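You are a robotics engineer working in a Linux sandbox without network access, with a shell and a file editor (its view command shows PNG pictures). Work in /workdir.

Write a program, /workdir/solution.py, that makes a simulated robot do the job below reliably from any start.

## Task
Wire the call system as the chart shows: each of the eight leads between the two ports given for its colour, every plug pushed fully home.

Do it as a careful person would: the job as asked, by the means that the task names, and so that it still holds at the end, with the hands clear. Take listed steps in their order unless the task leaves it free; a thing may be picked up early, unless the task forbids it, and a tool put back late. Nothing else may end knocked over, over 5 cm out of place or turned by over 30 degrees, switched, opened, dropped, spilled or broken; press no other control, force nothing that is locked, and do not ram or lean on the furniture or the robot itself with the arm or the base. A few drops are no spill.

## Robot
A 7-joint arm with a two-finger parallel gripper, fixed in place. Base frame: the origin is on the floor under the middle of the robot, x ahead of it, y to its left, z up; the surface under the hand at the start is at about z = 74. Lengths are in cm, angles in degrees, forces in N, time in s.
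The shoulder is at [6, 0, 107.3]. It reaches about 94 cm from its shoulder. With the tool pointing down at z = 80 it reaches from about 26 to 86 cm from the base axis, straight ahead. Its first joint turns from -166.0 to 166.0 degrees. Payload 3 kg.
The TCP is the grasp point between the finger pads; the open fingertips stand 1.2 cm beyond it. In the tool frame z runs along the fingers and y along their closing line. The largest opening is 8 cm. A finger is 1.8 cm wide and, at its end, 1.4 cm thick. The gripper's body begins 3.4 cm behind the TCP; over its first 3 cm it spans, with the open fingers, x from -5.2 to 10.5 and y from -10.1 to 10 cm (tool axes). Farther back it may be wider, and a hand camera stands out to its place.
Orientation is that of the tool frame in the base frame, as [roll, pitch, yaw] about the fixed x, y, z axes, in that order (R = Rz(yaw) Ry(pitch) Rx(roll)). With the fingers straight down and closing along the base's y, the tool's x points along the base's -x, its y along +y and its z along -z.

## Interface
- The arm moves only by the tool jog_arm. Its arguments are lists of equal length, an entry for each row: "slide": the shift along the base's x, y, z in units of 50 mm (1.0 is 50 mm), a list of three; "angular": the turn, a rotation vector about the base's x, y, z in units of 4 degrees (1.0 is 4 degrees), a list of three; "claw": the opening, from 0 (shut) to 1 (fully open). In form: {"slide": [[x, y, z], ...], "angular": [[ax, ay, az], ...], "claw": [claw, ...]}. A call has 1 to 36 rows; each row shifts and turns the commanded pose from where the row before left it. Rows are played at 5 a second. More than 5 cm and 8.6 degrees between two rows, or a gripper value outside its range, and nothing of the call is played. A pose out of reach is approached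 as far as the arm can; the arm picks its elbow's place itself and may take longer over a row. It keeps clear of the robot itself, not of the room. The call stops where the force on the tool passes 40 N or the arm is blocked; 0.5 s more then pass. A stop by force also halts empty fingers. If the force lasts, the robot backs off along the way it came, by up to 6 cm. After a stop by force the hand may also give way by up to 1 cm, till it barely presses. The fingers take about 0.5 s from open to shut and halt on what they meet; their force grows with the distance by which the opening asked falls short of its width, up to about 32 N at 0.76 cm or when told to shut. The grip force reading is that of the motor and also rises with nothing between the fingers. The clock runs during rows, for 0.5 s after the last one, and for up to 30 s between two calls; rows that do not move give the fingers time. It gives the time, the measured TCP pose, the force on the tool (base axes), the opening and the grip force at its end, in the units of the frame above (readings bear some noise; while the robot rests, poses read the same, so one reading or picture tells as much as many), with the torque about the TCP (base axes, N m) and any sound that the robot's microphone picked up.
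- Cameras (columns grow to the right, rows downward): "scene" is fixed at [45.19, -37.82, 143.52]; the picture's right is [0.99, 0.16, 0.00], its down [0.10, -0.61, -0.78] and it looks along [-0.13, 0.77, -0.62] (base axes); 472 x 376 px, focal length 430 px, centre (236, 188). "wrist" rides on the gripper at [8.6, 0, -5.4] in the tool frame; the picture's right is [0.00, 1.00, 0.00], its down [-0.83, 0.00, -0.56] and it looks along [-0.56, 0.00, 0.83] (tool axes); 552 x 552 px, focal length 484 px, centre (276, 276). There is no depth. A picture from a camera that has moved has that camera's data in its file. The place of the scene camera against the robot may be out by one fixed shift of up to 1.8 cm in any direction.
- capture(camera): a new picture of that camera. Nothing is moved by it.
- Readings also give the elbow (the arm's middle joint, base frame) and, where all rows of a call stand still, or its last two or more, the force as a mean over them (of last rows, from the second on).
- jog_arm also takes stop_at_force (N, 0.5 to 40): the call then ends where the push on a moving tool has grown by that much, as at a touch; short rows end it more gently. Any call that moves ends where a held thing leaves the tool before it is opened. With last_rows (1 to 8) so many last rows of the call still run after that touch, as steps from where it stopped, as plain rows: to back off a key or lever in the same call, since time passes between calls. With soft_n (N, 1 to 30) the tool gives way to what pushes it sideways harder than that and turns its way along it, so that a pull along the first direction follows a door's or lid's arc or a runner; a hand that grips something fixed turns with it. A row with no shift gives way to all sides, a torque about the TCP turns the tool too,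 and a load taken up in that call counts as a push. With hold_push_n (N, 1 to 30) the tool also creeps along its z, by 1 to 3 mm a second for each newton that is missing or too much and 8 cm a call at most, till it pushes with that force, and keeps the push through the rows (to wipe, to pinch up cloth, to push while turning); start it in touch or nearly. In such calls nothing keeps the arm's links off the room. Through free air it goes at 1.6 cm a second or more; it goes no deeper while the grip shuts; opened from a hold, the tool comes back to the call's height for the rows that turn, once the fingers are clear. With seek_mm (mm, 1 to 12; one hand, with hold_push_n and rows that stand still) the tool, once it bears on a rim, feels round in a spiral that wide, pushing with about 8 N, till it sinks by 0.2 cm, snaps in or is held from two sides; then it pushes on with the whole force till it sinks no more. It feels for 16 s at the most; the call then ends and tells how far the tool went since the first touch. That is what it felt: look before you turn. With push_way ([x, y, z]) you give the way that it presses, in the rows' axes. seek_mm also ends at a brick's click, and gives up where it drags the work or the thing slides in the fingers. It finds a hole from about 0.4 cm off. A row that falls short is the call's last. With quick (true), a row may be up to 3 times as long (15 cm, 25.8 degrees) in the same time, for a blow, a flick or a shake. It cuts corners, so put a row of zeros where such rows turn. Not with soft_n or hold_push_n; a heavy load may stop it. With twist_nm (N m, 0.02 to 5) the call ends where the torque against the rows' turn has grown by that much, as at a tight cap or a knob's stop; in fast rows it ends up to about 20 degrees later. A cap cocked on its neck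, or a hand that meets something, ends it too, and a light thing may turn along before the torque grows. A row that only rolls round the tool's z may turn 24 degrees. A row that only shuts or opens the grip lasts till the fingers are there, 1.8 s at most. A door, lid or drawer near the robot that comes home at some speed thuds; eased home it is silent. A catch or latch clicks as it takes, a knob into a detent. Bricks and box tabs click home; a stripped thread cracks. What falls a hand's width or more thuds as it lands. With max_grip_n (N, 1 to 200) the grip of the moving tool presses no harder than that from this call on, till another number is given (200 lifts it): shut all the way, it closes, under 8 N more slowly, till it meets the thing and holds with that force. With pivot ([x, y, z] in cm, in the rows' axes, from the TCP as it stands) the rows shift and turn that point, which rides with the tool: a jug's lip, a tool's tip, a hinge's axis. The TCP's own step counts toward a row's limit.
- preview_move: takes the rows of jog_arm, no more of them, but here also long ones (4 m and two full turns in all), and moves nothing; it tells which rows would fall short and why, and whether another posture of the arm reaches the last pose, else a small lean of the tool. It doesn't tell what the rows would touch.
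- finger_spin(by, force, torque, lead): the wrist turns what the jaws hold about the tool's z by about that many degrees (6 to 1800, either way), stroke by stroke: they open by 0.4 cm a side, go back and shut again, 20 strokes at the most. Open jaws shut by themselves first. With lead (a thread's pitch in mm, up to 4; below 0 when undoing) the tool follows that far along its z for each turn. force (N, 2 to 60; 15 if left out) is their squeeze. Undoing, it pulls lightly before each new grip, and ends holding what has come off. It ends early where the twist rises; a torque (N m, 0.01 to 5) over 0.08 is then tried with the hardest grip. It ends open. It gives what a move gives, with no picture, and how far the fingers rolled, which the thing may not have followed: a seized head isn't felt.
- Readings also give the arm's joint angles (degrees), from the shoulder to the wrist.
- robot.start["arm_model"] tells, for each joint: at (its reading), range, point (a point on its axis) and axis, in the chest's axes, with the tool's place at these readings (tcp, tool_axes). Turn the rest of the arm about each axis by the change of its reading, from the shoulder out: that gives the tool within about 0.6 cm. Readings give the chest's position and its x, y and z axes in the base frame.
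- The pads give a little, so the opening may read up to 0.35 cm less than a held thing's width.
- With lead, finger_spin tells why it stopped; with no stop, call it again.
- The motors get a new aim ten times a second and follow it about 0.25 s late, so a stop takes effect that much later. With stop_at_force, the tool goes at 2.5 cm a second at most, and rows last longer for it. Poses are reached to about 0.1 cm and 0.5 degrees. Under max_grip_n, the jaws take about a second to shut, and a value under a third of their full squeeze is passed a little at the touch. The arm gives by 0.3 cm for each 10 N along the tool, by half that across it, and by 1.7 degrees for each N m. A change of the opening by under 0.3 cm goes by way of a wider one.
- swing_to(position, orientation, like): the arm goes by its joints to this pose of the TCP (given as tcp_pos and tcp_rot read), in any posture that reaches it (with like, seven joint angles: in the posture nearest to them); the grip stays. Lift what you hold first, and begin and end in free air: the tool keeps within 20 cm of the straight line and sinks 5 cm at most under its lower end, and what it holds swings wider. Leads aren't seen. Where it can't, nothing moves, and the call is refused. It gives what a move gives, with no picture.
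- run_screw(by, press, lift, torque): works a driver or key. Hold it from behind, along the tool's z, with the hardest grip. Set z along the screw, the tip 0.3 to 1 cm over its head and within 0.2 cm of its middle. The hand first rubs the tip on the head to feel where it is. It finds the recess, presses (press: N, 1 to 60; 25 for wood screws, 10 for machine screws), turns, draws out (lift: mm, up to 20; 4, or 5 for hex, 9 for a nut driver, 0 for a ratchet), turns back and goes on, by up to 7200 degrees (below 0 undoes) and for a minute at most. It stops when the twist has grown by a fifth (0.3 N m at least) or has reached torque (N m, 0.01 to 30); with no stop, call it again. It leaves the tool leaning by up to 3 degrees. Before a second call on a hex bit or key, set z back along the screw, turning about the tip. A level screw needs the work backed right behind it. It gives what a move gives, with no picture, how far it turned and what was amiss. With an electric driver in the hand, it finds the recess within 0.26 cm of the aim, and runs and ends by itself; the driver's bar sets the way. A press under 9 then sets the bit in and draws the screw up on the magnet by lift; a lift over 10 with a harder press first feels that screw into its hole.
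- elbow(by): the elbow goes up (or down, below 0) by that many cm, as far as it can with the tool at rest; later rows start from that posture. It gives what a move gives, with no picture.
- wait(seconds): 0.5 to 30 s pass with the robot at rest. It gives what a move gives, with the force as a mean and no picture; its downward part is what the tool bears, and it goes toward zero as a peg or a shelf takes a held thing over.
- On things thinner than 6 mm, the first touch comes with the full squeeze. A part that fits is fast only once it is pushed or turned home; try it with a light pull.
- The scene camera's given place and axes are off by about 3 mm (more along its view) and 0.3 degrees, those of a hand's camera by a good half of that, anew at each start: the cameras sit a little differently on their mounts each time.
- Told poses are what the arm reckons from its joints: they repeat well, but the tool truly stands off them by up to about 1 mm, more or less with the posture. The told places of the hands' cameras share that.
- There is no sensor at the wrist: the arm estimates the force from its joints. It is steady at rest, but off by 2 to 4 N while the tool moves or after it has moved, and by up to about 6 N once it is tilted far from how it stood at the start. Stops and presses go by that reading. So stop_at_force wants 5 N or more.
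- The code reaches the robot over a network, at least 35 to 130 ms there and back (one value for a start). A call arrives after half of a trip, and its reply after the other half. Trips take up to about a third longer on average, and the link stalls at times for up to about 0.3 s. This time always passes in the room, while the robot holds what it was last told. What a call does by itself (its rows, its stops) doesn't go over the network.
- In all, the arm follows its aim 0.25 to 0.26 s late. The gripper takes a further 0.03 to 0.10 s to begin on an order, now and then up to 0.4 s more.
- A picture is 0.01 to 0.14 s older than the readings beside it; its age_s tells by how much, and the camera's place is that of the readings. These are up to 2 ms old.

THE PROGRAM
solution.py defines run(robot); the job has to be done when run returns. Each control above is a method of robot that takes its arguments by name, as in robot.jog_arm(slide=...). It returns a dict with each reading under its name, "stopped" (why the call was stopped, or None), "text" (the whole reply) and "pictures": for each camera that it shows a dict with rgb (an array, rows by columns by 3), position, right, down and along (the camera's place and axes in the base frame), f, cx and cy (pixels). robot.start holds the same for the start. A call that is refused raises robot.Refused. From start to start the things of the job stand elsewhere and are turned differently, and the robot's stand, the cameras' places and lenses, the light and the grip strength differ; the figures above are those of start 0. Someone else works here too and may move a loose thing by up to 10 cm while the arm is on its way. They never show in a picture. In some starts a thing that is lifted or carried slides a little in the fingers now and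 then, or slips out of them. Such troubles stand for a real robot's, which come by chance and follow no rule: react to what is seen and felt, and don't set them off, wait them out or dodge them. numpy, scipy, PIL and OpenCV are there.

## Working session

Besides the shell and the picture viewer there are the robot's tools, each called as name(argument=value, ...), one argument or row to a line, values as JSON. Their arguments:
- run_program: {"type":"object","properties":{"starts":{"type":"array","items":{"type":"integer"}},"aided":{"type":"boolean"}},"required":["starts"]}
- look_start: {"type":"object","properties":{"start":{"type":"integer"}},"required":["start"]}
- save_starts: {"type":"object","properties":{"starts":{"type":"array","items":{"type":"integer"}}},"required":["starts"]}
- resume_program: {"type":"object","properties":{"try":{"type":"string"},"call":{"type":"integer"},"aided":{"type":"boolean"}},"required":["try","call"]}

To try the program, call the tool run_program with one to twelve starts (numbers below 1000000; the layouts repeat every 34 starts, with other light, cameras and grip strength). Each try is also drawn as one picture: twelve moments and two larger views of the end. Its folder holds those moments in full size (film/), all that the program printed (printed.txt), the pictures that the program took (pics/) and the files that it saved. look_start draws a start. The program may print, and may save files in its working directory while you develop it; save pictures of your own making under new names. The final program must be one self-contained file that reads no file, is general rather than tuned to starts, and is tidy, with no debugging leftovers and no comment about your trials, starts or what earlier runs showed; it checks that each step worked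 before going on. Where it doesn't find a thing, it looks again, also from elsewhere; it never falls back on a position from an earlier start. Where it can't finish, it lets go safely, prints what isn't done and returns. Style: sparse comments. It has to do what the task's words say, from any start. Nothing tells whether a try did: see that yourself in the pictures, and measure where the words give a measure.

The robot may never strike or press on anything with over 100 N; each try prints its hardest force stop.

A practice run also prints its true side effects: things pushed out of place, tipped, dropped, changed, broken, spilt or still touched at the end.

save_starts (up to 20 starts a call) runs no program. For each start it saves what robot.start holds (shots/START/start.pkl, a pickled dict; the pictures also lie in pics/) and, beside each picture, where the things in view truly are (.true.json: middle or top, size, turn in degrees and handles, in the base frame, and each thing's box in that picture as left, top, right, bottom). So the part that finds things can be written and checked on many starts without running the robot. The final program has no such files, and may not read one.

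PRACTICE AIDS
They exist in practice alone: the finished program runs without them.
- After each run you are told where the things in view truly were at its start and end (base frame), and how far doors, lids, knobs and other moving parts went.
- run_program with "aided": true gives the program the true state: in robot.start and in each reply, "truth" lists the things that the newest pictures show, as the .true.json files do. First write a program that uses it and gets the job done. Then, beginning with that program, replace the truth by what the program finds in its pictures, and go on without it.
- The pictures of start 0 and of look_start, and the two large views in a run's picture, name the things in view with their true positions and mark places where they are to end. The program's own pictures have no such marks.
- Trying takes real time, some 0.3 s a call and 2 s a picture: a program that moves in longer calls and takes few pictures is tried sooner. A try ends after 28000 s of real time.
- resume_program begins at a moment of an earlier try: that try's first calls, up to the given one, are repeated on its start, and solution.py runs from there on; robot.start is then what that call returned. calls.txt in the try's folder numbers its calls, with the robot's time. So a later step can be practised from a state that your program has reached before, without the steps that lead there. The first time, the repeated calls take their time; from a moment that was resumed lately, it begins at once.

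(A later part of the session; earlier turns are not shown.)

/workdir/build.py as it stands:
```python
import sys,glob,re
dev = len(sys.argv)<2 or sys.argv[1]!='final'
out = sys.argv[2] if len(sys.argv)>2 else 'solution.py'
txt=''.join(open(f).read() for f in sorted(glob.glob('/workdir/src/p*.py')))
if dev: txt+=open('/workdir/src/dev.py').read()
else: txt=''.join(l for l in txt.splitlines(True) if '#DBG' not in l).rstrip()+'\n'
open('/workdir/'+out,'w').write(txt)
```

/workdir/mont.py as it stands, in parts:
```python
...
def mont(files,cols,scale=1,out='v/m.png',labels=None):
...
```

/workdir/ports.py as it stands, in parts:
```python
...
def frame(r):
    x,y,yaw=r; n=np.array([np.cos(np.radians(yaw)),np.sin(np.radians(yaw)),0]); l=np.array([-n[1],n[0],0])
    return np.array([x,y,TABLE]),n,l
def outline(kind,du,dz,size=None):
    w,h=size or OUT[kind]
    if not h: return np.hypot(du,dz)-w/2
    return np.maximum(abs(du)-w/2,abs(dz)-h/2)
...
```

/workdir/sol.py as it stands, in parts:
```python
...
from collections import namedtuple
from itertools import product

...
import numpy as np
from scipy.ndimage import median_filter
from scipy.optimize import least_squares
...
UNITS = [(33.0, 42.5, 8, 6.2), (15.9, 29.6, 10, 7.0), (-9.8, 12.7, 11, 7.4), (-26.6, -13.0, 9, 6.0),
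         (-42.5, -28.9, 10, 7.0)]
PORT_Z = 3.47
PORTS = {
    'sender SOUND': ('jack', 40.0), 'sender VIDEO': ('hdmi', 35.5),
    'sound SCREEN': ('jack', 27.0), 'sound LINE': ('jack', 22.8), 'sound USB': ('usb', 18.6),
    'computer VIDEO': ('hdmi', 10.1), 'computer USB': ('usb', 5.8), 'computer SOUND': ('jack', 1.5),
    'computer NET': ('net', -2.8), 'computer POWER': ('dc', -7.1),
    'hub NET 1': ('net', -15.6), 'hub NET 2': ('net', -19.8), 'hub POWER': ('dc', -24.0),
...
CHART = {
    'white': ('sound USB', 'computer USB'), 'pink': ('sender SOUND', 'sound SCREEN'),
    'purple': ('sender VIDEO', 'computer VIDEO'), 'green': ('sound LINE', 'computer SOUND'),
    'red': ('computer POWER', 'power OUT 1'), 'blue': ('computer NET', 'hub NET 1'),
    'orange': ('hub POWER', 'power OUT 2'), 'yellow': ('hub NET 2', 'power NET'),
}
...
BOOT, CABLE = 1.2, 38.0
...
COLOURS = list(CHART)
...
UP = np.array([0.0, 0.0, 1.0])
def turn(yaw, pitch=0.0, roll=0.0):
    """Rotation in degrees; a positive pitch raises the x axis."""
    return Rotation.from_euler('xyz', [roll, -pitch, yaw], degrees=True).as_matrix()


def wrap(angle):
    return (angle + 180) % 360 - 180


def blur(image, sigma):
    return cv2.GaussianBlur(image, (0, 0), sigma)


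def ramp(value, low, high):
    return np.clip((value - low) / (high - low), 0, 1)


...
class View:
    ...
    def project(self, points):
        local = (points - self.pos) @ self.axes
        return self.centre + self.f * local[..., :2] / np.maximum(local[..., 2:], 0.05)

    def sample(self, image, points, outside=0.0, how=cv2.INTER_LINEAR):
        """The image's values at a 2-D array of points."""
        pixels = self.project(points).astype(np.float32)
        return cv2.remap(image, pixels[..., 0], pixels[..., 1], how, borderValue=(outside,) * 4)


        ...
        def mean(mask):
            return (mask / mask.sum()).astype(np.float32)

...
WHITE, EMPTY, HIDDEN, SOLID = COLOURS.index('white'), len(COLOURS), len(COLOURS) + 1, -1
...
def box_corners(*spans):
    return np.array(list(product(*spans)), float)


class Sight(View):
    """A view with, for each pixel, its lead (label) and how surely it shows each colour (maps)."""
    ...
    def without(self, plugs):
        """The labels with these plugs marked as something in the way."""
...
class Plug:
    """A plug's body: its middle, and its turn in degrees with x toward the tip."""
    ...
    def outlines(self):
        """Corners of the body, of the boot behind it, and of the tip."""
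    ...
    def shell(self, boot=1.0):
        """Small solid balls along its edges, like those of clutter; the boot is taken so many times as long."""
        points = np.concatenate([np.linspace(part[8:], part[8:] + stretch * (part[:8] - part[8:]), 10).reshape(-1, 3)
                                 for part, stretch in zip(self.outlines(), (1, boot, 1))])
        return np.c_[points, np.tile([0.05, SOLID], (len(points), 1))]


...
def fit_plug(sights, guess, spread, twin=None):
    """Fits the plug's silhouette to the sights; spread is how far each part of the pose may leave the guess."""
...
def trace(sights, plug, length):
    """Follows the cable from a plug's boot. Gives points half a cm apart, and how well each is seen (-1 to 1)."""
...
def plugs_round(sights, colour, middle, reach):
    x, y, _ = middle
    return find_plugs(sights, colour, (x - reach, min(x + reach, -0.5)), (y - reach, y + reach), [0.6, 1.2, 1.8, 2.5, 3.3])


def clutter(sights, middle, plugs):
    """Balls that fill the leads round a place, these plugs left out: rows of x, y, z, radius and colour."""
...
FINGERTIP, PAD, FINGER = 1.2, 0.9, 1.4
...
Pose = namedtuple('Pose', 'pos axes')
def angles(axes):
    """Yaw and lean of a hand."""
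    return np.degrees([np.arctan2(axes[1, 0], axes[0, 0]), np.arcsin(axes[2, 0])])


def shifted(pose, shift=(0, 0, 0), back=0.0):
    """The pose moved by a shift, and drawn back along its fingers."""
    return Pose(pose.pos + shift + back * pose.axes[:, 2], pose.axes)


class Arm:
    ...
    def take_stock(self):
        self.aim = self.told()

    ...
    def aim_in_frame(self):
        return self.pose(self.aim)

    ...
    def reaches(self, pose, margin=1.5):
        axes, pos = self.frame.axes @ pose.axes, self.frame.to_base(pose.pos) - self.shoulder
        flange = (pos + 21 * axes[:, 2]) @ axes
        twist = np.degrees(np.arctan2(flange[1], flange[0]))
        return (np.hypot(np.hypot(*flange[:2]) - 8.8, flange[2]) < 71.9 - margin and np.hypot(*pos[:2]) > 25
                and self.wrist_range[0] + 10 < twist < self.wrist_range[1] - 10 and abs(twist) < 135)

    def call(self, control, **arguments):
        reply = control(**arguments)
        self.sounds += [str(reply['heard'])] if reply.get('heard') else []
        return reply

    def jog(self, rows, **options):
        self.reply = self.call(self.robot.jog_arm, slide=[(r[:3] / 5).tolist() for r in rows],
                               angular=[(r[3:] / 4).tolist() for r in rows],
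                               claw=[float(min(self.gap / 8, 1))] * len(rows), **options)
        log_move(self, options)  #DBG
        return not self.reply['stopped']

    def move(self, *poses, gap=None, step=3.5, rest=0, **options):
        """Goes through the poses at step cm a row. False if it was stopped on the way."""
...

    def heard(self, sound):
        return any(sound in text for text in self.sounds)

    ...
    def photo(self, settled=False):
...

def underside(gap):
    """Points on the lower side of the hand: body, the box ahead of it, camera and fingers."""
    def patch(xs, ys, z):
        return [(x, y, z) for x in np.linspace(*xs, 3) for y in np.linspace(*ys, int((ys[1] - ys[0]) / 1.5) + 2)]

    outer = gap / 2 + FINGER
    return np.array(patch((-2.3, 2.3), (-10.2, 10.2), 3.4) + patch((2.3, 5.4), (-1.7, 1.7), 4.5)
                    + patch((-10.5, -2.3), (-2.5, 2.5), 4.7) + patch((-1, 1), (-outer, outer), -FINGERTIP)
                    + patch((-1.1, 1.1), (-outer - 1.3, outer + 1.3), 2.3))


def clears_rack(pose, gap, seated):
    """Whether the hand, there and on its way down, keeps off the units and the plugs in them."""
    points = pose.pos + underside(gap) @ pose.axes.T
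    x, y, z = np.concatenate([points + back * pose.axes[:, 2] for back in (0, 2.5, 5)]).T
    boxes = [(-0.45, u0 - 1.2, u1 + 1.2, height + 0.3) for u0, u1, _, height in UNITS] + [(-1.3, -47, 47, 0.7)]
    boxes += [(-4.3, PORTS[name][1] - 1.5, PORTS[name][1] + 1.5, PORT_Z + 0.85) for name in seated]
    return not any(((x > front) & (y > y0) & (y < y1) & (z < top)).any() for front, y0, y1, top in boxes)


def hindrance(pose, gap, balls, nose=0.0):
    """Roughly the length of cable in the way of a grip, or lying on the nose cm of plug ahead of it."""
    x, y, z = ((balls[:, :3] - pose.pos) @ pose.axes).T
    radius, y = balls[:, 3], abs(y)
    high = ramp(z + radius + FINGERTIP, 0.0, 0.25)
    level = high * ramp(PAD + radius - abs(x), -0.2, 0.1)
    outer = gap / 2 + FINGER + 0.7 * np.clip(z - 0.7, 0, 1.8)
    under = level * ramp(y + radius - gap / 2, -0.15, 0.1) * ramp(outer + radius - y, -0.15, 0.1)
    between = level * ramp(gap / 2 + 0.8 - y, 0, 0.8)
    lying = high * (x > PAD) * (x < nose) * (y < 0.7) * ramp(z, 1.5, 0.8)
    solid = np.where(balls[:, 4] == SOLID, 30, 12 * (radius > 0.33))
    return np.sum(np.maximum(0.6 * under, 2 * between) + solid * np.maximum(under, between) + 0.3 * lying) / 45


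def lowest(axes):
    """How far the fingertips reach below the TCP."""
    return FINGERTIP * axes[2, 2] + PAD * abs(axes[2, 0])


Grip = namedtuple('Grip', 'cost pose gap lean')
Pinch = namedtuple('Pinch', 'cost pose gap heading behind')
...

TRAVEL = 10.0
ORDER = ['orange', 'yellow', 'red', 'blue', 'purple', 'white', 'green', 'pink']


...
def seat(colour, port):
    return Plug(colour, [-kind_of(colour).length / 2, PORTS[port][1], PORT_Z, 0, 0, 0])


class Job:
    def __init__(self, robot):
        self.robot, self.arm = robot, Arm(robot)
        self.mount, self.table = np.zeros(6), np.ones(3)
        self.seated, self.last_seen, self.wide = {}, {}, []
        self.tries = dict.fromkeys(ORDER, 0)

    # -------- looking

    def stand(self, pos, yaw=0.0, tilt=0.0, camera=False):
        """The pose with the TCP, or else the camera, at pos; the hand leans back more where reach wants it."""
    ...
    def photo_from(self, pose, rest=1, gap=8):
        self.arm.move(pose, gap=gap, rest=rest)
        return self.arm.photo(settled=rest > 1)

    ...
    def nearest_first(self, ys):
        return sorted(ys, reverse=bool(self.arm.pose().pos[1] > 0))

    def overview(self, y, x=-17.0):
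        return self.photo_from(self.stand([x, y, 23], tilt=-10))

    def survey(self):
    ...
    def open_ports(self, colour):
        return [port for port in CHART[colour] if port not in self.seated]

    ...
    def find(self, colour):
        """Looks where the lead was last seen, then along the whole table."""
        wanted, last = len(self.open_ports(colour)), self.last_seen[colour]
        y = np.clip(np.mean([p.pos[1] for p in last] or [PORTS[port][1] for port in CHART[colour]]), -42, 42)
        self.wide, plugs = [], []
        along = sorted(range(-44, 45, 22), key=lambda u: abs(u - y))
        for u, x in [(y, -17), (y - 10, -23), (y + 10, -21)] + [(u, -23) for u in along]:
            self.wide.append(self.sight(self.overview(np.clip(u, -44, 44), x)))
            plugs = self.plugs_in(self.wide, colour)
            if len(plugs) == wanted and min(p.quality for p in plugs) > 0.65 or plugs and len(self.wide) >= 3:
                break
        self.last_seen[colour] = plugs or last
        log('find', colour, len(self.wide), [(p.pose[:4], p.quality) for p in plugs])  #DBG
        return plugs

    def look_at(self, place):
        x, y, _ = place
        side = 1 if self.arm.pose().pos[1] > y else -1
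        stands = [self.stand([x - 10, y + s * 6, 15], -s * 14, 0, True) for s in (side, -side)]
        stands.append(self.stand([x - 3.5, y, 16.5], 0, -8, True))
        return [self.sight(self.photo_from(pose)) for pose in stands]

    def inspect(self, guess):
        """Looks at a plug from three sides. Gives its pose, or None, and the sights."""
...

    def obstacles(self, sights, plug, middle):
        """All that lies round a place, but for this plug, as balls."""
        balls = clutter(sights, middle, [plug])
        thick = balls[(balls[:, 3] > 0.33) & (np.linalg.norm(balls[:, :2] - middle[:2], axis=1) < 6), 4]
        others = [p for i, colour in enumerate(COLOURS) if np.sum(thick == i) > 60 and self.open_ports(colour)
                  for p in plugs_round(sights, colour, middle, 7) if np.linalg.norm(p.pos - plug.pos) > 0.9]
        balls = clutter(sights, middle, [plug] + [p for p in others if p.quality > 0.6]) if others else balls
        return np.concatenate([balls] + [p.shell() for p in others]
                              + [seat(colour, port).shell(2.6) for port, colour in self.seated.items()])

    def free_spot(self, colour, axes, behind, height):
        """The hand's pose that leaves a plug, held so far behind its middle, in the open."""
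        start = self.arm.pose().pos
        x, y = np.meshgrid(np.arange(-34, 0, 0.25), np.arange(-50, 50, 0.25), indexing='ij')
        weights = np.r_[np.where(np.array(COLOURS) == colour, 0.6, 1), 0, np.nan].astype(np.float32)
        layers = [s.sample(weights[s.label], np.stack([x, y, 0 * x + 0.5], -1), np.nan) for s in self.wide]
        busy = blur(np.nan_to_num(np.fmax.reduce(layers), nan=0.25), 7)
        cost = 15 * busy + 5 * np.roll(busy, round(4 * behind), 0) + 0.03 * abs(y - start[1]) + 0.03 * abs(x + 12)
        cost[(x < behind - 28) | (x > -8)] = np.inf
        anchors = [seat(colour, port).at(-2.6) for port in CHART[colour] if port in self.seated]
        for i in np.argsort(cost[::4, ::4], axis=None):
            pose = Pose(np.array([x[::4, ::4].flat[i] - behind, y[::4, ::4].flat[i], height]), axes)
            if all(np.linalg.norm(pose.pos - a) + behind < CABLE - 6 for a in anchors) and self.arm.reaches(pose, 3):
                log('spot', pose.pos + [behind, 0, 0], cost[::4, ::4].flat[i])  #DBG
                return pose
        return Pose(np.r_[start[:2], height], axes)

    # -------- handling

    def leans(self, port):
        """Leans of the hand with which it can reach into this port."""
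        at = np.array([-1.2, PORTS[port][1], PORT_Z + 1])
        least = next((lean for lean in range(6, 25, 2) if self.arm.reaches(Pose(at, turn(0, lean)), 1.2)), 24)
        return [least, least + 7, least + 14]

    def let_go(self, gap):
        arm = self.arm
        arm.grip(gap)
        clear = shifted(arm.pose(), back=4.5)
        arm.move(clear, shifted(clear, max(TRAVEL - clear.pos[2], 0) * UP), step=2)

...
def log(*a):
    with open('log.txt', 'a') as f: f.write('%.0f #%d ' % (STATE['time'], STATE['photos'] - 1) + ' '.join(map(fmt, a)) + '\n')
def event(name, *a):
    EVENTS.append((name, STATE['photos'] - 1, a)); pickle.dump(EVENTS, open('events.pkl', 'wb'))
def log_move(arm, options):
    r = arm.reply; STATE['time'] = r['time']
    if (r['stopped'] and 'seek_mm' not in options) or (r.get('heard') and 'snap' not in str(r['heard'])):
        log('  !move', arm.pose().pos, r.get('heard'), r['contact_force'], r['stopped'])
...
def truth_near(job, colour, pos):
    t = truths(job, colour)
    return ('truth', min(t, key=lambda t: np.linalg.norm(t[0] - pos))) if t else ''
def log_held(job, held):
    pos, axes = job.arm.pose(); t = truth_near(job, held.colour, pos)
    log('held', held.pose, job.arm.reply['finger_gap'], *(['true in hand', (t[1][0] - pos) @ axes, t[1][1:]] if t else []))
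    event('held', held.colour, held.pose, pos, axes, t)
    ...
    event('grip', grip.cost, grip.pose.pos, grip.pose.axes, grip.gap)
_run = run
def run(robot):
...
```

```bash
cd /workdir && cp -r src src_v2 && python3 - <<'EOF'
import re
s=open('src/p3_arm.py').read()
head=s[:s.index('def underside(gap):')]
head=head.replace("""        log_move(self, options)  #DBG
        return not self.reply['stopped']
""","""        log_move(self, options)  #DBG
        return not self.reply['stopped'] and 'out of reach' not in self.reply['text']
""")
head=head.replace("""    def heard(self, sound):""","""    def feel(self, *poses, force=12, **options):
        \"\"\"Moves slowly, and stops at a touch or a tug.\"\"\"
        return self.move(*poses, step=0.5, stop_at_force=force, **options)

    def raise_elbow(self):
        try:
            self.reply = self.call(self.robot.elbow, by=20)
        except self.robot.Refused:
            return
        self.take_stock()

    def heard(self, sound):""")
tail='''def underside(gap):
    """Points on the lower side of the hand: body, the box ahead of it, camera and fingers."""
    def patch(xs, ys, z):
        return [(x, y, z) for x in np.linspace(*xs, 3) for y in np.linspace(*ys, int((ys[1] - ys[0]) / 1.5) + 2)]

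    outer = gap / 2 + FINGER
    return np.array(patch((-2.3, 2.3), (-10.2, 10.2), 3.4) + patch((2.3, 5.4), (-1.7, 1.7), 4.5)
                    + patch((-10.5, -2.3), (-2.5, 2.5), 4.7) + patch((-1, 1), (-outer, outer), -FINGERTIP)
                    + patch((-1.1, 1.1), (-outer - 1.3, outer + 1.3), 2.3))


def lowest(axes):
    """How far the fingertips reach below the TCP."""
    return FINGERTIP * axes[2, 2] + PAD * abs(axes[2, 0])


def hindrance(pose, gap, balls, swept=np.inf):
    """Roughly the length of cable in the fingers' way; what is above the height swept gets pushed aside."""
    x, y, z = ((balls[:, :3] - pose.pos) @ pose.axes).T
    radius, y = balls[:, 3], abs(y)
    level = ramp(z + radius + FINGERTIP, 0.0, 0.25) * ramp(PAD + radius - abs(x), -0.2, 0.1)
    outer = gap / 2 + FINGER + 0.7 * np.clip(z - 0.7, 0, 1.8)
    under = level * ramp(y + radius - gap / 2, -0.15, 0.1) * ramp(outer + radius - y, -0.15, 0.1)
    between = level * ramp(gap / 2 + 0.8 - y, 0, 0.8)
    stays = 1 - 0.92 * ramp(balls[:, 2] - swept, -0.3, 0.1)
    solid = np.where(balls[:, 4] == SOLID, 30, 12 * (radius > 0.33) * stays)
    return np.sum(stays * np.maximum(0.6 * under, 2 * between) + solid * np.maximum(under, between)) / 45


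# ---------------------------------------------------------------- choosing a hold

# The shut fingers come down at entry, slide over to hover, open to gap, and sink to pose.
Hold = namedtuple('Hold', 'cost pose gap hover entry detail')
NO_HOLD = Hold(np.inf, *[None] * 5)


class Planner:
    def __init__(self, arm, seated):
        self.arm, self.seated, self.failures = arm, seated, []

    def allows(self, pose, gap):
        """Whether the hand gets there, and keeps off the units and their plugs on its way down."""
        points = pose.pos + underside(gap) @ pose.axes.T
        x, y, z = np.concatenate([points + back * pose.axes[:, 2] for back in (0, 2.5, 5)]).T
        boxes = [(-0.45, u0 - 1.2, u1 + 1.2, height + 0.3) for u0, u1, _, height in UNITS] + [(-1.3, -47, 47, 0.7)]
        boxes += [(-4.3, PORTS[name][1] - 1.5, PORTS[name][1] + 1.5, PORT_Z + 0.85) for name in self.seated]
        return self.arm.reaches(pose, 1.0) and not any(
            ((x > front) & (y > y0) & (y < y1) & (z < top)).any() for front, y0, y1, top in boxes)

    def way_in(self, hover, balls):
        """The cost and the pose of the best place near hover for the shut fingers to come down."""
        solid, best = balls[balls[:, 4] == SOLID], (np.inf, None)
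        for reach, way in [(0, 0), *product(np.arange(0.7, 4.3, 0.7), range(0, 360, 30))]:
            if 0.08 * reach < best[0]:
                shift = reach * turn(way)[:, 0]
                entry = shifted(hover, shift)
                cost = 0.08 * reach + hindrance(entry, 0.3, balls) + hindrance(shifted(hover, shift / 2), 0.3, solid)
                if cost < best[0] and self.allows(entry, 0.3):
                    best = (cost, entry)
        return best

    def choose(self, options, balls):
        """The best of the options: each has a cost, pose, gap, the height to slide in at, and a detail."""
        rated = []
        for cost, pose, gap, level, detail in options:
            near = balls[np.linalg.norm(balls[:, :2] - pose.pos[:2], axis=1) < gap / 2 + 3.5]
            cost += sum(0.7 * np.exp(-np.sum((pose.pos - place) ** 2)) for place in self.failures)
            rated.append((cost + hindrance(pose, gap, near, level), pose, gap, level, detail))
        allowed = (option for option in sorted(rated, key=lambda option: option[0]) if self.allows(*option[1:3]))
        best = NO_HOLD
        for cost, pose, gap, level, detail in islice(allowed, 25):
            if cost < best.cost:
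                hover = shifted(pose, back=(level + lowest(pose.axes) - pose.pos[2]) / pose.axes[2, 2])
                more, entry = self.way_in(hover, balls)
                best = Hold(cost + more, pose, gap, hover, entry, detail) if cost + more < best.cost else best
        return best

    def grip(self, plug, balls, leans):
        """A hold on a plug's sides. Its detail is the lean that the hand has once the plug is level."""
        kind, options = plug.kind, []
        roll = np.radians(plug.roll if kind.outline[1] else 0)
        width = max(kind.width * abs(np.cos(roll)) + kind.height * abs(np.sin(roll)) - 0.1, kind.width)
        level = plug.outlines()[0][:, 2].max() + 0.15
        for lean, skew, along, high, room in product(leans, (0, 12, -12, 22, -22, 32, -32), (-0.35, 0.05, -0.75, -1.15),
                                                     (0.28, 0.52), (0.5, 0.28, 0.8)):
            if -15 < lean + plug.pitch < 23:
                cost = (0.012 * (lean - leans[0]) + (skew / 45) ** 2 + 0.5 * (along + 0.35) ** 2 + 0.4 * (high - 0.28)
                        + 0.5 * abs(room - 0.5) + np.sin(roll) ** 2)
                axes, middle = turn(plug.yaw + skew, lean + plug.pitch), plug.at(along)
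                rise = max(middle[2] - kind.height / 2, 0) + high + lowest(axes) - middle[2]
                slant = np.radians(abs(skew))
                options.append((cost, Pose(middle + axes[:, 2] * rise / axes[2, 2], axes),
                                width / np.cos(slant) + 2 * PAD * np.tan(slant) + 2 * room, level, lean))
        return self.choose(options, balls)

    def pinch(self, plug, line, seen, balls, middle):
        """A hold on a plug's cable near middle. Its detail is the cable's heading and the length up to the plug."""
        apart = (balls[:, None, :3] - line) * [1, 1, 0.45]
        own = np.linalg.norm(apart, axis=2).min(1) < np.where(balls[:, 4] == COLOURS.index(plug.colour), 0.55, 0.15)
        options = []
        for i in range(len(line) - 2):
            if seen[:i + 3].mean() < 0.5 or seen[max(i - 1, 0):i + 2].min() < 0.3 or np.linalg.norm(line[i] - middle) > 4:
                continue
            stretch = line[max(i - 2, 0):i + 3]
            heading = np.degrees(np.arctan2(*(stretch[0] - stretch[-1])[1::-1]))
            for flip, skew, tilt, room in product((0, 180), (0, 20, -20, 40, -40, 55, -55), (0, 9, 18), (0.5, 0.3)):
                cost = 0.025 * i + flip / 500 + (skew / 75) ** 2 + 0.012 * tilt + 0.5 - room + 0.5 * (1 - seen[i])
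                axes = turn(heading + flip + skew, tilt)
                rise = max(line[i, 2] - 0.65, 0.06) + lowest(axes) - line[i, 2]
                pose = Pose(line[i] + axes[:, 2] * rise / axes[2, 2] + axes[:, 0] * tilt / 45, axes)
                gap = 2 * (abs((stretch - pose.pos) @ axes[:, 1]).max() + 0.25 + room)
                options.append((cost, pose, gap, line[i, 2] + 0.7, (heading, plug.kind.length / 2 + BOOT + i / 2)))
        return self.choose(options, np.r_[balls[~own], plug.shell(0)])
'''
open('src/p3_arm.py','w').write(head+tail)
s=open('src/p0_base.py').read()
s=s.replace("from itertools import product","from itertools import combinations, islice, permutations, product")
open('src/p0_base.py','w').write(s)

s=open('src/p4_job.py').read()
a=s.index('    def obstacles(self')
pre=s[:a]
pre=pre.replace("""TRAVEL = 10.0
ORDER = ['orange', 'yellow', 'red', 'blue', 'purple', 'white', 'green', 'pink']
""","""TRAVEL, CLEAR = 10.0, 21.0
MOST_TRIES = 12
""")
pre=pre.replace("""class Job:
""",'''def best_order(plugs):
    """The order of the leads in which the finished loops come to lie on the fewest loose plugs."""
    colours, t = ['blue', 'yellow', 'orange', 'red', 'pink', 'purple', 'green', 'white'], np.linspace(0, 1, 60)
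    harm = 0.1 * np.tri(len(colours))
    for (i, colour), (j, other) in permutations(enumerate(colours), 2):
        a, b = (PORTS[port][1] for port in CHART[colour])
        depth = np.sqrt((CABLE / 2 - 2.3) ** 2 - ((a - b) / 2) ** 2)
        loop = np.c_[-4 - depth * np.sin(np.pi * t) ** 0.9, a + (b - a) * t * t * (3 - 2 * t)]
        for plug in plugs[other]:
            harm[i, j] += ramp(np.linalg.norm(loop - plug.pos[:2], axis=1).min(), 3.5, 1.5) * (1 + ramp(plug.pos[0], -12, -6))
    orders = np.array(list(permutations(range(len(colours)))))
    totals = sum(harm[first, later] for first, later in combinations(orders.T, 2))
    return [colours[i] for i in orders[totals.argmin()]]


class Job:
''')
pre=pre.replace("""        self.tries = dict.fromkeys(ORDER, 0)
""","""        self.planner, self.tries = Planner(self.arm, self.seated), dict.fromkeys(COLOURS, 0)
""")
pre=pre.replace("""        self.wide, plugs = [], []
        along""","""        self.wide, plugs = [], []
        self.arm.raise_elbow()
        along""")
post='''    def obstacles(self, sights, plug, middle):
        """All that lies round a place, but for this plug, as balls."""
        balls = clutter(sights, middle, [plug])
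        thick = balls[(balls[:, 3] > 0.33) & (np.linalg.norm(balls[:, :2] - middle[:2], axis=1) < 6), 4]
        others = [p for i, colour in enumerate(COLOURS) if np.sum(thick == i) > 60 and self.open_ports(colour)
                  for p in plugs_round(sights, colour, middle, 7) if np.linalg.norm(p.pos - plug.pos) > 0.9]
        balls = clutter(sights, middle, [plug] + [p for p in others if p.quality > 0.6]) if others else balls
        within = (abs((balls[:, :3] - plug.pos) @ plug.axes) < np.array(plug.kind[:3]) / 2).all(1)
        return np.concatenate([balls[~within]] + [p.shell() for p in others]
                              + [seat(colour, port).shell(2.6) for port, colour in self.seated.items()])

    def free_spot(self, colour, port, axes, behind, height):
        """The hand's pose that leaves a plug, held so far behind its middle, in the open."""
        start = self.arm.pose().pos
        x, y = np.meshgrid(np.arange(-34, 0, 0.25), np.arange(-50, 50, 0.25), indexing='ij')
        labels = np.array([s.sample(s.label, np.stack([x, y, 0 * x + 0.5], -1), HIDDEN, cv2.INTER_NEAREST) for s in self.wide])
        own = (labels == COLOURS.index(colour)).any(0)
        foreign = np.where((labels == HIDDEN).all(0), 0.25, (labels < EMPTY).any(0) & ~own)
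        busy = blur(foreign + 0.5 * own, 7)
        cost = (15 * busy + 5 * np.roll(busy, round(4 * behind), 0) + 0.03 * abs(x + 12) + 0.015 * abs(y - PORTS[port][1])
                + 0.02 * abs(y - start[1]))
        if start[2] < 5:
            # Dragged low, the fingers should cross no cable, and should pull rather than push.
            way = np.stack([x - behind - start[0], y - start[1]])
            crossed = np.mean([map_coordinates(blur(foreign, 2), 4 * ((start[:2] + [34, 50])[:, None, None] + t * way), order=0)
                               for t in np.linspace(0.1, 1, 20)], 0)
            cost += crossed * np.hypot(*way) + 0.2 * np.clip(way[0] + 2 + behind / 2, 0, None)
        cost[(x < behind - 29) | (x > -8)] = np.inf
        anchors = [seat(colour, name).at(-2.6) for name in CHART[colour] if name in self.seated]
        x, y, cost = x[::4, ::4].ravel(), y[::4, ::4].ravel(), cost[::4, ::4].ravel()
        for i in np.argsort(cost)[:np.isfinite(cost).sum()]:
            pose = Pose(np.array([x[i] - behind, y[i], height]), axes)
            if (all(np.linalg.norm(pose.pos - a) + behind < CABLE - 6 for a in anchors) and self.arm.reaches(pose, 3)
                    and self.planner.allows(shifted(pose, [3, 0, 0]), 2)):
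                log('spot', pose.pos + [behind, 0, 0], cost[i])  #DBG
                return pose
        return Pose(np.r_[start[:2], height], self.arm.pose().axes)

    # -------- handling

    def leans(self, port):
        """Leans of the hand with which it can reach into this port."""
        at = np.array([-1.2, PORTS[port][1], PORT_Z + 1])
        least = next((lean for lean in range(6, 25, 2) if self.arm.reaches(Pose(at, turn(0, lean)), 1.2)), 24)
        return [least, least + 7, least + 14]

    def let_go(self, gap):
        """Opens the fingers and rises till no lead can hang on them."""
        arm = self.arm
        arm.grip(gap)
        for attempt in range(6):
            clear = shifted(arm.pose(), back=np.clip(TRAVEL - arm.pose().pos[2], 0, 4.5))
            top = self.stand(np.r_[clear.pos[:2], CLEAR], *angles(clear.axes))
            if arm.feel(clear, top):
                return
            pull = arm.frame.axes.T @ arm.reply['contact_force']
            log('SNAG', arm.pose().pos, pull)  #DBG
            arm.photo()  #DBG
            arm.feel(shifted(arm.pose(), 2 * pull * [1, 1, 0] / max(np.linalg.norm(pull), 1)), gap=(0.3, 3)[attempt % 2])

    def take(self, hold, least, most, shut=0.0):
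        """Goes to a hold and shuts the fingers. True if what they have is as thick as expected."""
        arm = self.arm
        above = shifted(hold.entry, back=4.5)
        arm.move(shifted(above, max(TRAVEL - above.pos[2], 0) * UP), above, gap=0.3, rest=2)
        held = -1
        if arm.feel(hold.entry, hold.hover, rest=1):
            arm.grip(hold.gap)
            arm.feel(hold.pose, rest=1)
            if np.linalg.norm(arm.pose().pos - hold.pose.pos) < 0.35:
                held = arm.grip(shut)
        log('take', held, arm.pose().pos - hold.pose.pos, arm.reply['contact_force'])  #DBG
        if not least < held < most:
            arm.photo()  #DBG
            self.planner.failures.append(hold.pose.pos)
            self.let_go(hold.gap if held >= 0 else arm.gap)
        return least < held < most

    def lay_down(self, colour, port, axes, behind, height, gap):
        """Lowers what is held while drawing it back, so that the plug comes to lie facing the rack."""
        arm = self.arm
        end = self.free_spot(colour, port, axes, behind, height)
        if not arm.feel(shifted(end, [3, 0, arm.pose().pos[2] - height]), shifted(end, 0.7 * UP), force=10):
            end = Pose(np.r_[arm.pose().pos[:2], height], arm.pose().axes)
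        arm.photo()  #DBG
        arm.feel(end, force=10)
        self.let_go(gap)
        return end.pos + [behind, 0, 0]

    def plan_tow(self, plug, sights):
        best = NO_HOLD
        for length in (3.5, 10):
            if best.cost > 1:
                middle = trace(sights, plug, length)[0][-1]
                sights = sights + self.look_at(middle)
                line, seen = trace(sights, plug, length + 5)
                hold = self.planner.pinch(plug, line, seen, self.obstacles(sights, plug, middle), middle)
                log_pinch(plug, hold, line, seen, middle)  #DBG
                best = hold if hold.cost < best.cost else best
        return best

    def tow(self, plug, hold, port):
        """Draws a plug into the open by its cable, and gives its new place."""
        if not self.take(hold, 0.2, 0.75, shut=0.08):
            return plug.pos
        (heading, behind), (yaw, tilt) = hold.detail, angles(hold.pose.axes)
        self.arm.feel(shifted(self.arm.pose(), 0.8 * UP - 0.8 * turn(heading)[:, 0] * (abs(heading) < 90)))
        axes = turn(np.clip(wrap(yaw - heading), -60, 60), tilt)
        return self.lay_down(plug.colour, port, axes, behind, lowest(axes) + 0.3, 1.5)

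    def push_home(self, home, kind):
        """With the tip before its port, feels for the hole and pushes till the plug snaps in."""
        arm = self.arm
        arm.sounds.clear()
        arm.jog([np.zeros(6)] * 4, hold_push_n=16, seek_mm=4, push_way=arm.frame.axes[:, 0].tolist())
        arm.take_stock()
        log('insert', arm.heard('snap'), home.pos - arm.pose().pos, (arm.reply['stopped'] or '')[18:50])  #DBG
        for _ in range(2):
            if not arm.heard('snap') and home.pos[0] - arm.pose().pos[0] < kind.tip - 0.1:
                arm.move(shifted(arm.aim_in_frame(), [0.5, 0, 0]), step=0.25, rest=1)
                log('  push', arm.heard('snap'), home.pos - arm.pose().pos, arm.reply['contact_force'])  #DBG
        arm.take_stock()
        return arm.heard('snap')

    def way_out(self, plug, hold, balls):
        """Poses that draw a held plug from under what lies on its nose, and off the rack."""
        length, width, height, tip, _ = plug.kind
        nose, aside = length / 2 + tip, (hold.entry.pos - hold.hover.pos) @ plug.axes[:, 1]
        x, y, z = ((balls[:, :3] - plug.pos) @ plug.axes).T
        over = x[(x > 0) & (x < nose) & (abs(y - aside) < width / 2 + 0.2) & (z > height / 2 - 0.2)]
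        back = max(nose + 0.5 - over.min() if len(over) > 10 else 0, plug.at(nose)[0] + 1, 0)
        drawn = shifted(self.arm.pose(), -back * turn(plug.yaw)[:, 0])
        return drawn, shifted(drawn, aside * plug.axes[:, 1] + 1.2 * UP)

    def plug_in(self, plug, hold, port, balls):
        """Takes a plug to its port. If it doesn't go in, gives the place where it was left."""
        arm, kind, lean = self.arm, plug.kind, hold.detail
        if not self.take(hold, kind.width - 0.17, kind.width + 0.1):
            return plug.pos
        # The fingers turn the plug into line and centre it.
        pos, axes = arm.pose()
        held = (plug.pos - pos) @ axes * [1, 0, 1]
        axes = turn(0, lean)
        home = Pose(seat(plug.colour, port).pos - axes @ held, axes)
        drawn, free = self.way_out(plug, hold, balls)
        lifted = Pose(np.r_[free.pos[:2] - [1.5, 0], min(7 + 0.25 * abs(home.pos[1] - pos[1]), 13.5)], free.axes)
        across = Pose(np.array([min(lifted.pos[0], -8), home.pos[1], max(lifted.pos[2], 8)]), axes)
        ready = shifted(home, [-kind.tip - 1.5, 0, 1])
        carried = arm.feel(drawn, free, lifted, across, shifted(home, [-4.5, 0, 3.5]), ready, rest=2, force=15)
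        arm.photo()  #DBG
        log_held(self, plug.colour, held)  #DBG
        if abs(arm.reply['finger_gap'] - kind.width) > 0.25:
            log('LOST')  #DBG
            self.let_go(hold.gap)
            return arm.pose().pos
        if carried:
            arm.move(shifted(home, [-kind.tip - 0.8, 0, 0]), shifted(home, [-kind.tip - 0.5, 0, 0]), step=1, rest=1)
            if self.push_home(home, kind):
                self.seated[port] = plug.colour
                log('SEATED', port, len(self.seated))  #DBG
                self.let_go(kind.width + 1.1)
                return None
            arm.photo()  #DBG
            clear = shifted(arm.pose(), [-kind.tip - 1.5, 0, 0])
            arm.move(clear, shifted(clear, [-2, 0, 3.5]), step=0.8)
        height = home.pos[2] - PORT_Z + kind.height / 2 + 0.3
        return self.lay_down(plug.colour, port, axes, 0.5, height, kind.width + 1.1)

    def pair_up(self, colour, plugs):
        """The plugs with their ports, in the order in which to take them."""
        ports = self.open_ports(colour)
        if len(plugs) < len(ports):
            nearest = [(p, min(ports, key=lambda port: abs(PORTS[port][1] - p.pos[1]))) for p in plugs]
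            return nearest + [(seat(colour, port), port) for port in ports]
        pairs = sorted(zip(plugs, ports), key=lambda pair: abs(pair[0].pos[1] - PORTS[pair[1]][1]))
        # The shorter way disturbs the other plug less, unless the cable would then hang over it.
        return pairs if abs(PORTS[pairs[0][1]][1] - pairs[-1][0].pos[1]) > 3.2 else pairs[::-1]

    def advance(self, colour):
        """Tries to seat one more plug of this lead, or else to get one into the open. False if nothing was tried."""
        limit = 1.2 + 0.4 * self.tries[colour]
        self.tries[colour] += 1
        found, moves = [], []
        for guess, port in self.pair_up(colour, self.find(colour)):
            plug, sights = self.inspect(guess)
            if plug is None or any(np.linalg.norm(plug.pos - other.pos) < 0.9 for _, other, _, _ in found):
                continue
            balls = self.obstacles(sights, plug, plug.pos)
            hold = self.planner.grip(plug, balls, self.leans(port))
            log_grip(plug, hold)  #DBG
            found.append((guess, plug, port, sights))
            moves.append((hold.cost, guess, partial(self.plug_in, plug, hold, port, balls)))
            if hold.cost < 0.8:
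                break
        for guess, plug, port, sights in found:
            if min(move[0] for move in moves) > 1.0:
                hold = self.plan_tow(plug, sights)
                moves.append((hold.cost + 0.3, guess, partial(self.tow, plug, hold, port)))
        cost, guess, action = min(moves, key=lambda move: move[0], default=(np.inf, None, None))
        if cost > limit:
            return False
        place = action()
        others = [p for p in self.last_seen[colour] if p is not guess]
        self.last_seen[colour] = others + ([] if place is None else [Plug(colour, [*place, 0, 0, 0])])
        if place is None:
            self.tries[colour] = 0
        return True

    def check_seats(self):
        """Looks at all plugs in their ports, and strikes off those that are not home."""
        self.arm.raise_elbow()
        doubtful = []
        for u0, u1, _, _ in UNITS:
            picture = self.photo_from(self.stand([-8, (u0 + u1) / 2, 21], 0, -10, True))
            sight = Sight(picture, self.arm.frame, self.mount, self.table)
            for port, colour in self.seated.items():
                if u0 < PORTS[port][1] < u1:
                    plug = fit_plug([sight], seat(colour, port), np.array([1, 0.1, 0.01, 1, 1, 2]))
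                    log('seat', port, plug.pos - seat(colour, port).pos, plug.quality)  #DBG
                    if plug.quality < 0.55 or plug.pos[0] < seat(colour, port).pos[0] - 0.4:
                        doubtful.append(port)
        for port in doubtful:
            home = seat(self.seated.pop(port), port)
            plug, _ = self.inspect(home)
            if plug and plug.pos[0] > home.pos[0] - 0.25 and np.linalg.norm(plug.pos - home.pos) < 0.6:
                self.seated[port] = home.colour
            else:
                log('UNSEATED', port)  #DBG
                self.last_seen[home.colour], self.tries[home.colour] = [plug or home], 0

    def work(self):
        self.survey()
        order = best_order(self.last_seen)
        log('order', order)  #DBG
        for _ in range(5):
            while waiting := [c for c in order if self.open_ports(c) and self.tries[c] < MOST_TRIES]:
                for colour in waiting:
                    while self.open_ports(colour) and self.advance(colour):
                        if self.tries[colour] and self.tries[colour] % 4 == 0:
                            break
            count = len(self.seated)
            self.check_seats()
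            if len(self.seated) == count:
                break
        for y in self.nearest_first([-30, 0, 30]):  #DBG
            self.overview(y)  #DBG
        self.arm.move(self.stand([-17, self.arm.pose().pos[1], 25]))


def run(robot):
    job = Job(robot)
    try:
        job.work()
    except Unfinished as trouble:
        print('Stopped:', trouble)
    missing = [f'{colour} plug in {port}' for colour in CHART for port in job.open_ports(colour)]
    print('Not done: ' + ', '.join(missing) if missing else 'All eight leads are plugged in.')
'''
open('src/p4_job.py','w').write(pre+post)
s=open('src/p0_base.py').read()
s=s.replace("from itertools import","from functools import partial\nfrom itertools import").replace("import median_filter","import map_coordinates, median_filter")
open('src/p0_base.py','w').write(s)

s=open('src/dev.py').read()
a=s.index('def log_held'); b=s.index('_run = run')
s=s[:a]+'''def log_held(job, colour, held):
    pos, axes = job.arm.pose(); t = truth_near(job, colour, pos)
    log('held', held, job.arm.reply['finger_gap'], *(['true in hand', (t[1][0] - pos) @ axes, t[1][1:]] if t else []))
def plain(h): return None if h.pose is None else (h.cost, tuple(h.pose), h.gap, tuple(h.hover), tuple(h.entry), h.detail)
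def log_pinch(plug, p, line, seen, middle):
    event('pinch', plug.colour, plug.pose, line, seen, plain(p), middle)
    log('pinch', p.cost, *([p.pose.pos, angles(p.pose.axes), 'gap', p.gap, 'head/behind', p.detail, 'entry', (p.entry.pos - p.hover.pos)[:2]] if p.pose else [seen]))
def log_grip(plug, grip):
    event('grip', plain(grip))
    if grip.pose is None: log('grip none'); return
    log('grip', grip.cost, 'rel', (grip.pose.pos - plug.pos) @ plug.axes, 'skew', wrap(angles(grip.pose.axes)[0] - plug.yaw), 'gap', grip.gap, 'lean', grip.detail, 'entry', (grip.entry.pos - grip.hover.pos)[:2])
'''+s[b:]
s=s.replace("if (r['stopped'] and 'seek_mm' not in options) or","if 'out of reach' in r['text']: log('  !reach', arm.pose().pos)\n    if (r['stopped'] and 'seek_mm' not in options) or")
open('src/dev.py','w').write(s)
EOF
python3 build.py dev sol.py && python3 -c "import sol" && grep -n "CHART" src/p0_base.py
```

```text
28:CHART = {
45:COLOURS = list(CHART)
68:    return KINDS[PORTS[CHART[colour][0]][0]]
```

```bash
cd /workdir && cat > vg.py <<'EOF'
import sys,time; from sol import *; from lr import *
PAL=[(255,255,255),(180,130,255),(200,0,150),(0,200,0),(0,0,255),(255,100,0),(0,140,255),(0,255,255),(128,128,128)]
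class J(Job):
    def __init__(s,seated): s.seated=dict(seated)
class A:
    def reaches(s,*a): return True
def panel(r,i,reach=6.5,replan=False):
    pin=[e for e in r.ev if e[0]=='pinch' and e[1]==i]
    if pin: e=min([e for e in r.ev if e[0]=='inspect' and e[1]<i],key=lambda e:np.linalg.norm(e[2][1][:2]-pin[0][2][1][:2])+0.01*(i-e[1]))
    else: e=[e for e in r.ev if e[0]=='inspect' and e[1]==i][0]
    colour,pose,q,seated=e[2]; j=e[1]
    S=[r.sight(k) for k in sorted({j-2,j-1,j,i-2,i-1,i})]
    for s in S: s.label=s.without([seat(c,port) for port,c in seated])
    plug=Plug(colour,pose); mid=(pin[0][2][5] if len(pin[0][2])==6 and np.size(pin[0][2][5])==3 else trace(S[:3],plug,3.5)[0][-1]) if pin else plug.pos
    B=J(seated).obstacles(S,plug,mid); k=552/(2*reach)
    top=np.zeros((552,552,3),np.uint8); px=lambda p:(int(276+(p[1]-mid[1])*k),int(276+(p[0]-mid[0])*k))
    for b in B[np.argsort(B[:,2])]: cv2.circle(top,px(b),max(1,int(b[3]*k*0.5)),[int(c*(0.3+0.7*min(b[2]/3,1))) if b[4]>=0 else 200 for c in PAL[int(b[4])]],-1)
    im=r.img(i); s=S[-1]
    for part in plug.outlines():
        cv2.polylines(top,[cv2.convexHull(np.array([px(p) for p in part]))],True,(255,255,0))
        cv2.polylines(im,[cv2.convexHull(s.project(part).round().astype(np.int32))],True,(255,255,0))
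    G=[g[2][0] for g in r.ev if g[0]=='grip' and g[1]==i]
    if pin:
        line,seen,h=pin[0][2][2:5]; G=[h]
        for p,v in zip(line,seen):
            c=(0,255,0) if v>0.6 else (0,255,255) if v>0 else (0,0,255)
            cv2.circle(top,px(p),2,c,-1); cv2.circle(im,tuple(s.project(p).round().astype(int)),2,c,-1)
    if replan:
        P=Planner(A(),dict(seated)); t=time.time()
        if pin: line,seen=trace(S,plug,(len(line)-1)/2); g=P.pinch(plug,line,seen,B,mid)
        else: g=P.grip(plug,B,[6,13,20])
        G=[plain(g)]; print(i,'cost %.2f'%g.cost,'t %.1f'%(time.time()-t),g.detail)
    for h in G:
        if h is None: continue
        for (pos,axes),gap,col in ((h[1],h[2],(255,255,255)),(h[4],0.3,(255,0,255))):
          for sd in (1,-1):
            c=pos+box_corners((-.9,.9),(sd*gap/2,sd*(gap/2+1.4)),(-1.2,))@axes.T
            cv2.polylines(top,[cv2.convexHull(np.array([px(p) for p in c]))],True,col)
            cv2.polylines(im,[cv2.convexHull(s.project(c).round().astype(np.int32))],True,col)
    return [im,top]
if __name__=='__main__':
    ims=[];lab=[]
    for a in sys.argv[3:]:
        d,idx=a.split(':'); r=Run(d)
        for i in idx.split(','): ims+=panel(r,int(i.rstrip('r')),replan=i[-1]=='r'); lab+=[r.d.split('start')[1]+'#'+i,'']
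    mont(ims,int(sys.argv[1]),float(sys.argv[2]),'v/a.png',lab)
EOF
for s in 1 3 8 11; do echo "== $s"; grep -E ' grip ' runs/014_start$s/log.txt | awk '$4>0.9 {printf "%s:%s ", $2, $4}'; echo; done
```

```text
== 1
#29:2.25 #32:0.96 #65:0.97 #89:1.31 #134:none #137:3.94 #147:none #150:4.32 #160:none #163:21.32 #185:4.67 #200:16.45 #203:5.02 #213:16.85 #216:5.65 #226:16.49 #229:4.88 
== 3
#29:2.34 #50:3.65 #65:1.52 #68:1.40 #78:1.21 #81:1.48 #91:1.18 #97:none #104:none #111:none #139:0.95 #146:1.27 #153:1.68 #167:3.16 #182:1.06 #197:none #204:none #211:none 
== 8
#29:3.17 #38:3.54 #45:3.33 #52:3.71 #72:1.81 #75:2.45 #120:1.53 #141:none #156:3.77 #163:3.63 #170:3.99 
== 11
#65:4.38 #90:6.93 #99:1.79 #129:13.34 #132:19.32 #147:11.26 #162:1.93 
```

```bash
cd /workdir && python3 vg.py 6 0.55 014_start1:29r,137r,185r 014_start3:50r,167r,153r 014_start8:38r,75r,156r 014_start11:65r,90r,147r
```

```text
29 cost 0.97 t 0.1 20
137 cost 1.01 t 0.2 20
185 cost 0.72 t 0.3 6
50 cost 3.72 t 0.1 6
167 cost 1.26 t 0.3 6
153 cost 0.24 t 0.1 6
38 cost 0.38 t 0.1 6
75 cost 3.57 t 0.1 13
156 cost 0.61 t 0.2 6
65 cost 0.92 t 0.2 6
90 cost 0.83 t 0.1 6
147 cost 3.37 t 0.5 20
```

View /workdir/v/a.png

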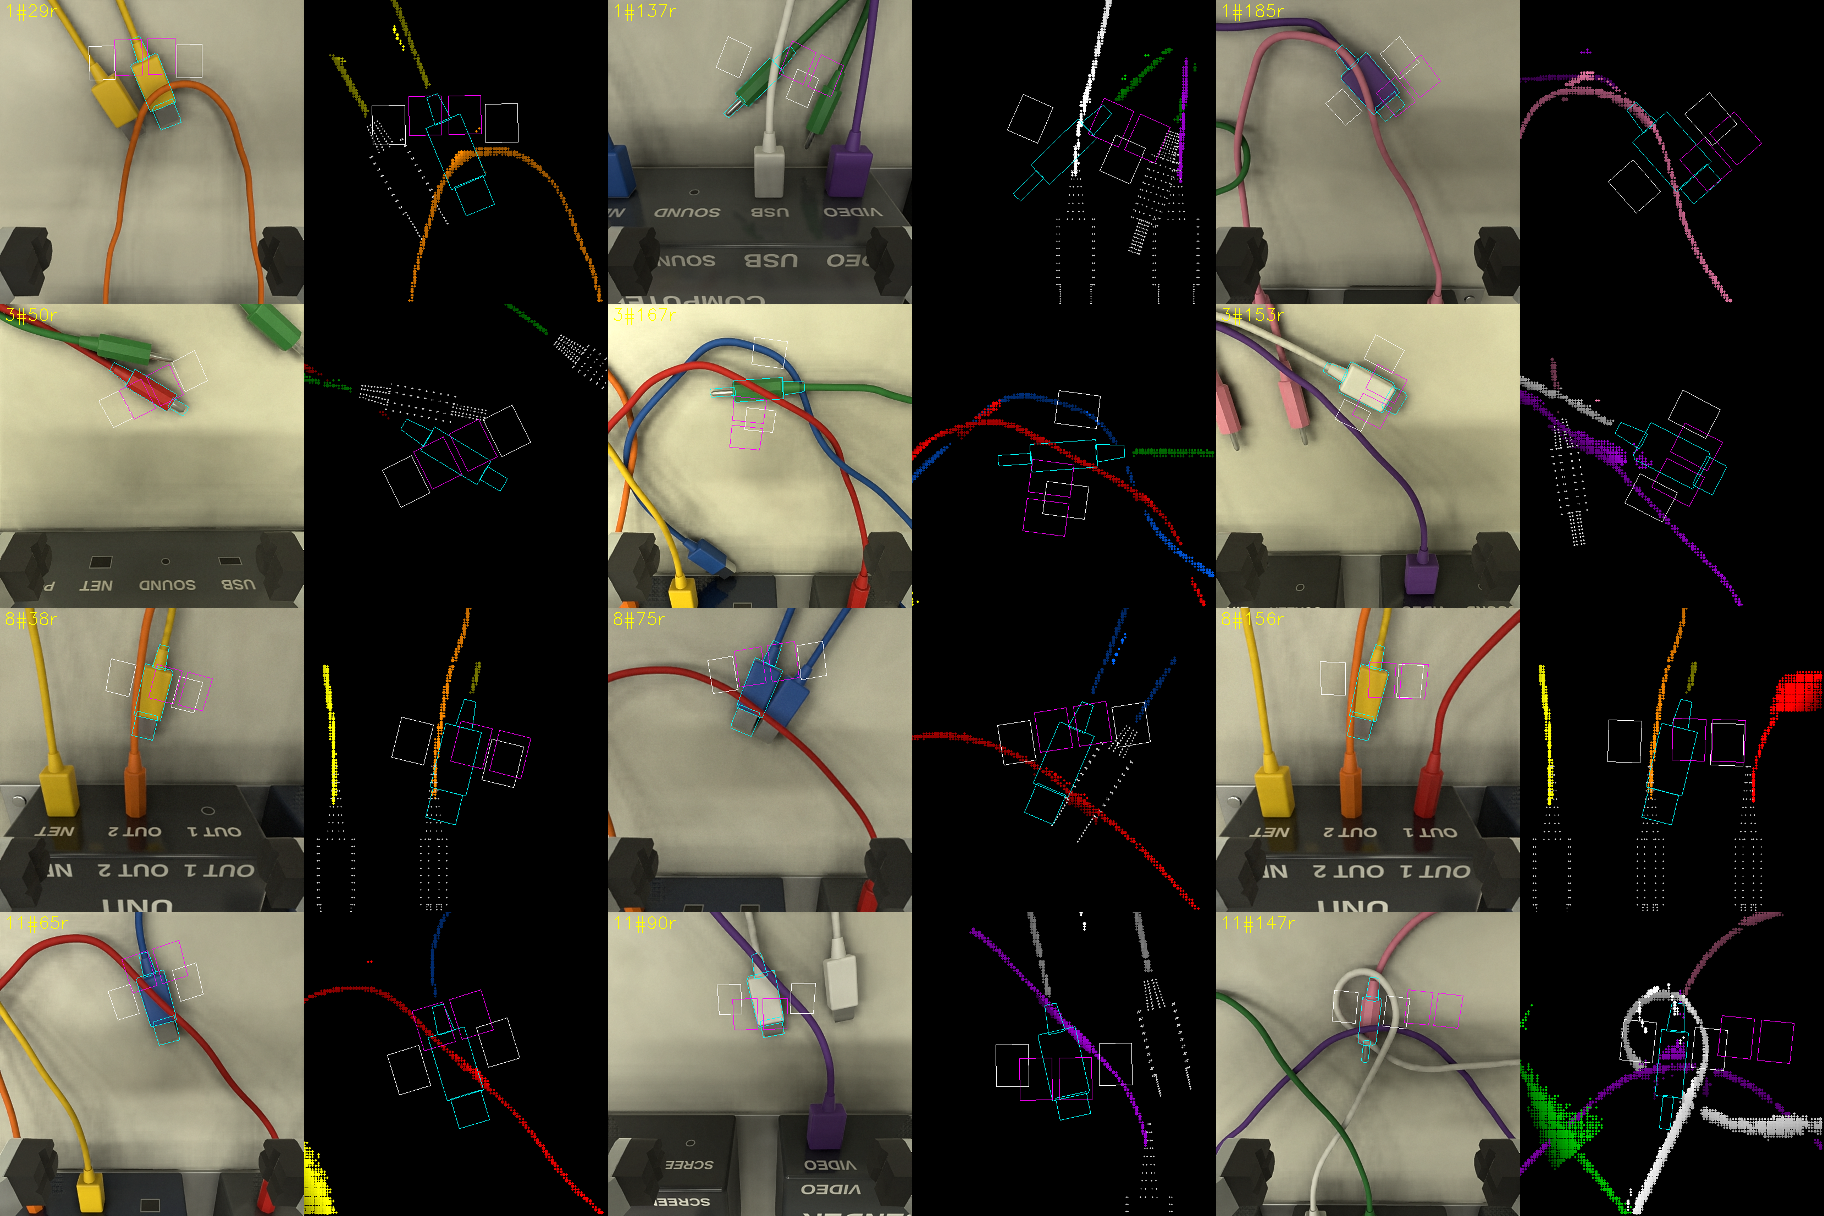

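```bash
cd /workdir && python3 - <<'EOF'
s=open('src/p3_arm.py').read()
s=s.replace("def hindrance(pose, gap, balls, swept=np.inf):","def hindrance(pose, gap, balls, swept=np.inf, margin=0.0):")
s=s.replace("    radius, y = balls[:, 3], abs(y)\n","    radius, y = balls[:, 3] + margin, abs(y)\n")
s=s.replace("12 * (radius > 0.33) * stays","12 * (balls[:, 3] > 0.33) * stays")
s=s.replace("""                cost = 0.08 * reach + hindrance(entry, 0.3, balls) + hindrance(shifted(hover, shift / 2), 0.3, solid)
""","""                cost = (0.08 * reach + hindrance(entry, 0.3, cables, margin=0.2) + hindrance(entry, 0.3, solid)
                        + hindrance(shifted(hover, shift / 2), 0.3, solid))
""")
s=s.replace("        solid, best = balls[balls[:, 4] == SOLID], (np.inf, None)\n","""        solid, best = balls[balls[:, 4] == SOLID], (np.inf, None)
        cables = balls[(balls[:, 4] != SOLID) & (balls[:, 2] > hover.pos[2] - FINGERTIP - 0.4)]
""")
open('src/p3_arm.py','w').write(s)
EOF
python3 build.py dev && python3 build.py dev sol.py && python3 vg.py 6 0.55 014_start11:65r,90r
```

```text
65 cost 0.98 t 0.5 6
90 cost 0.84 t 0.1 6
```

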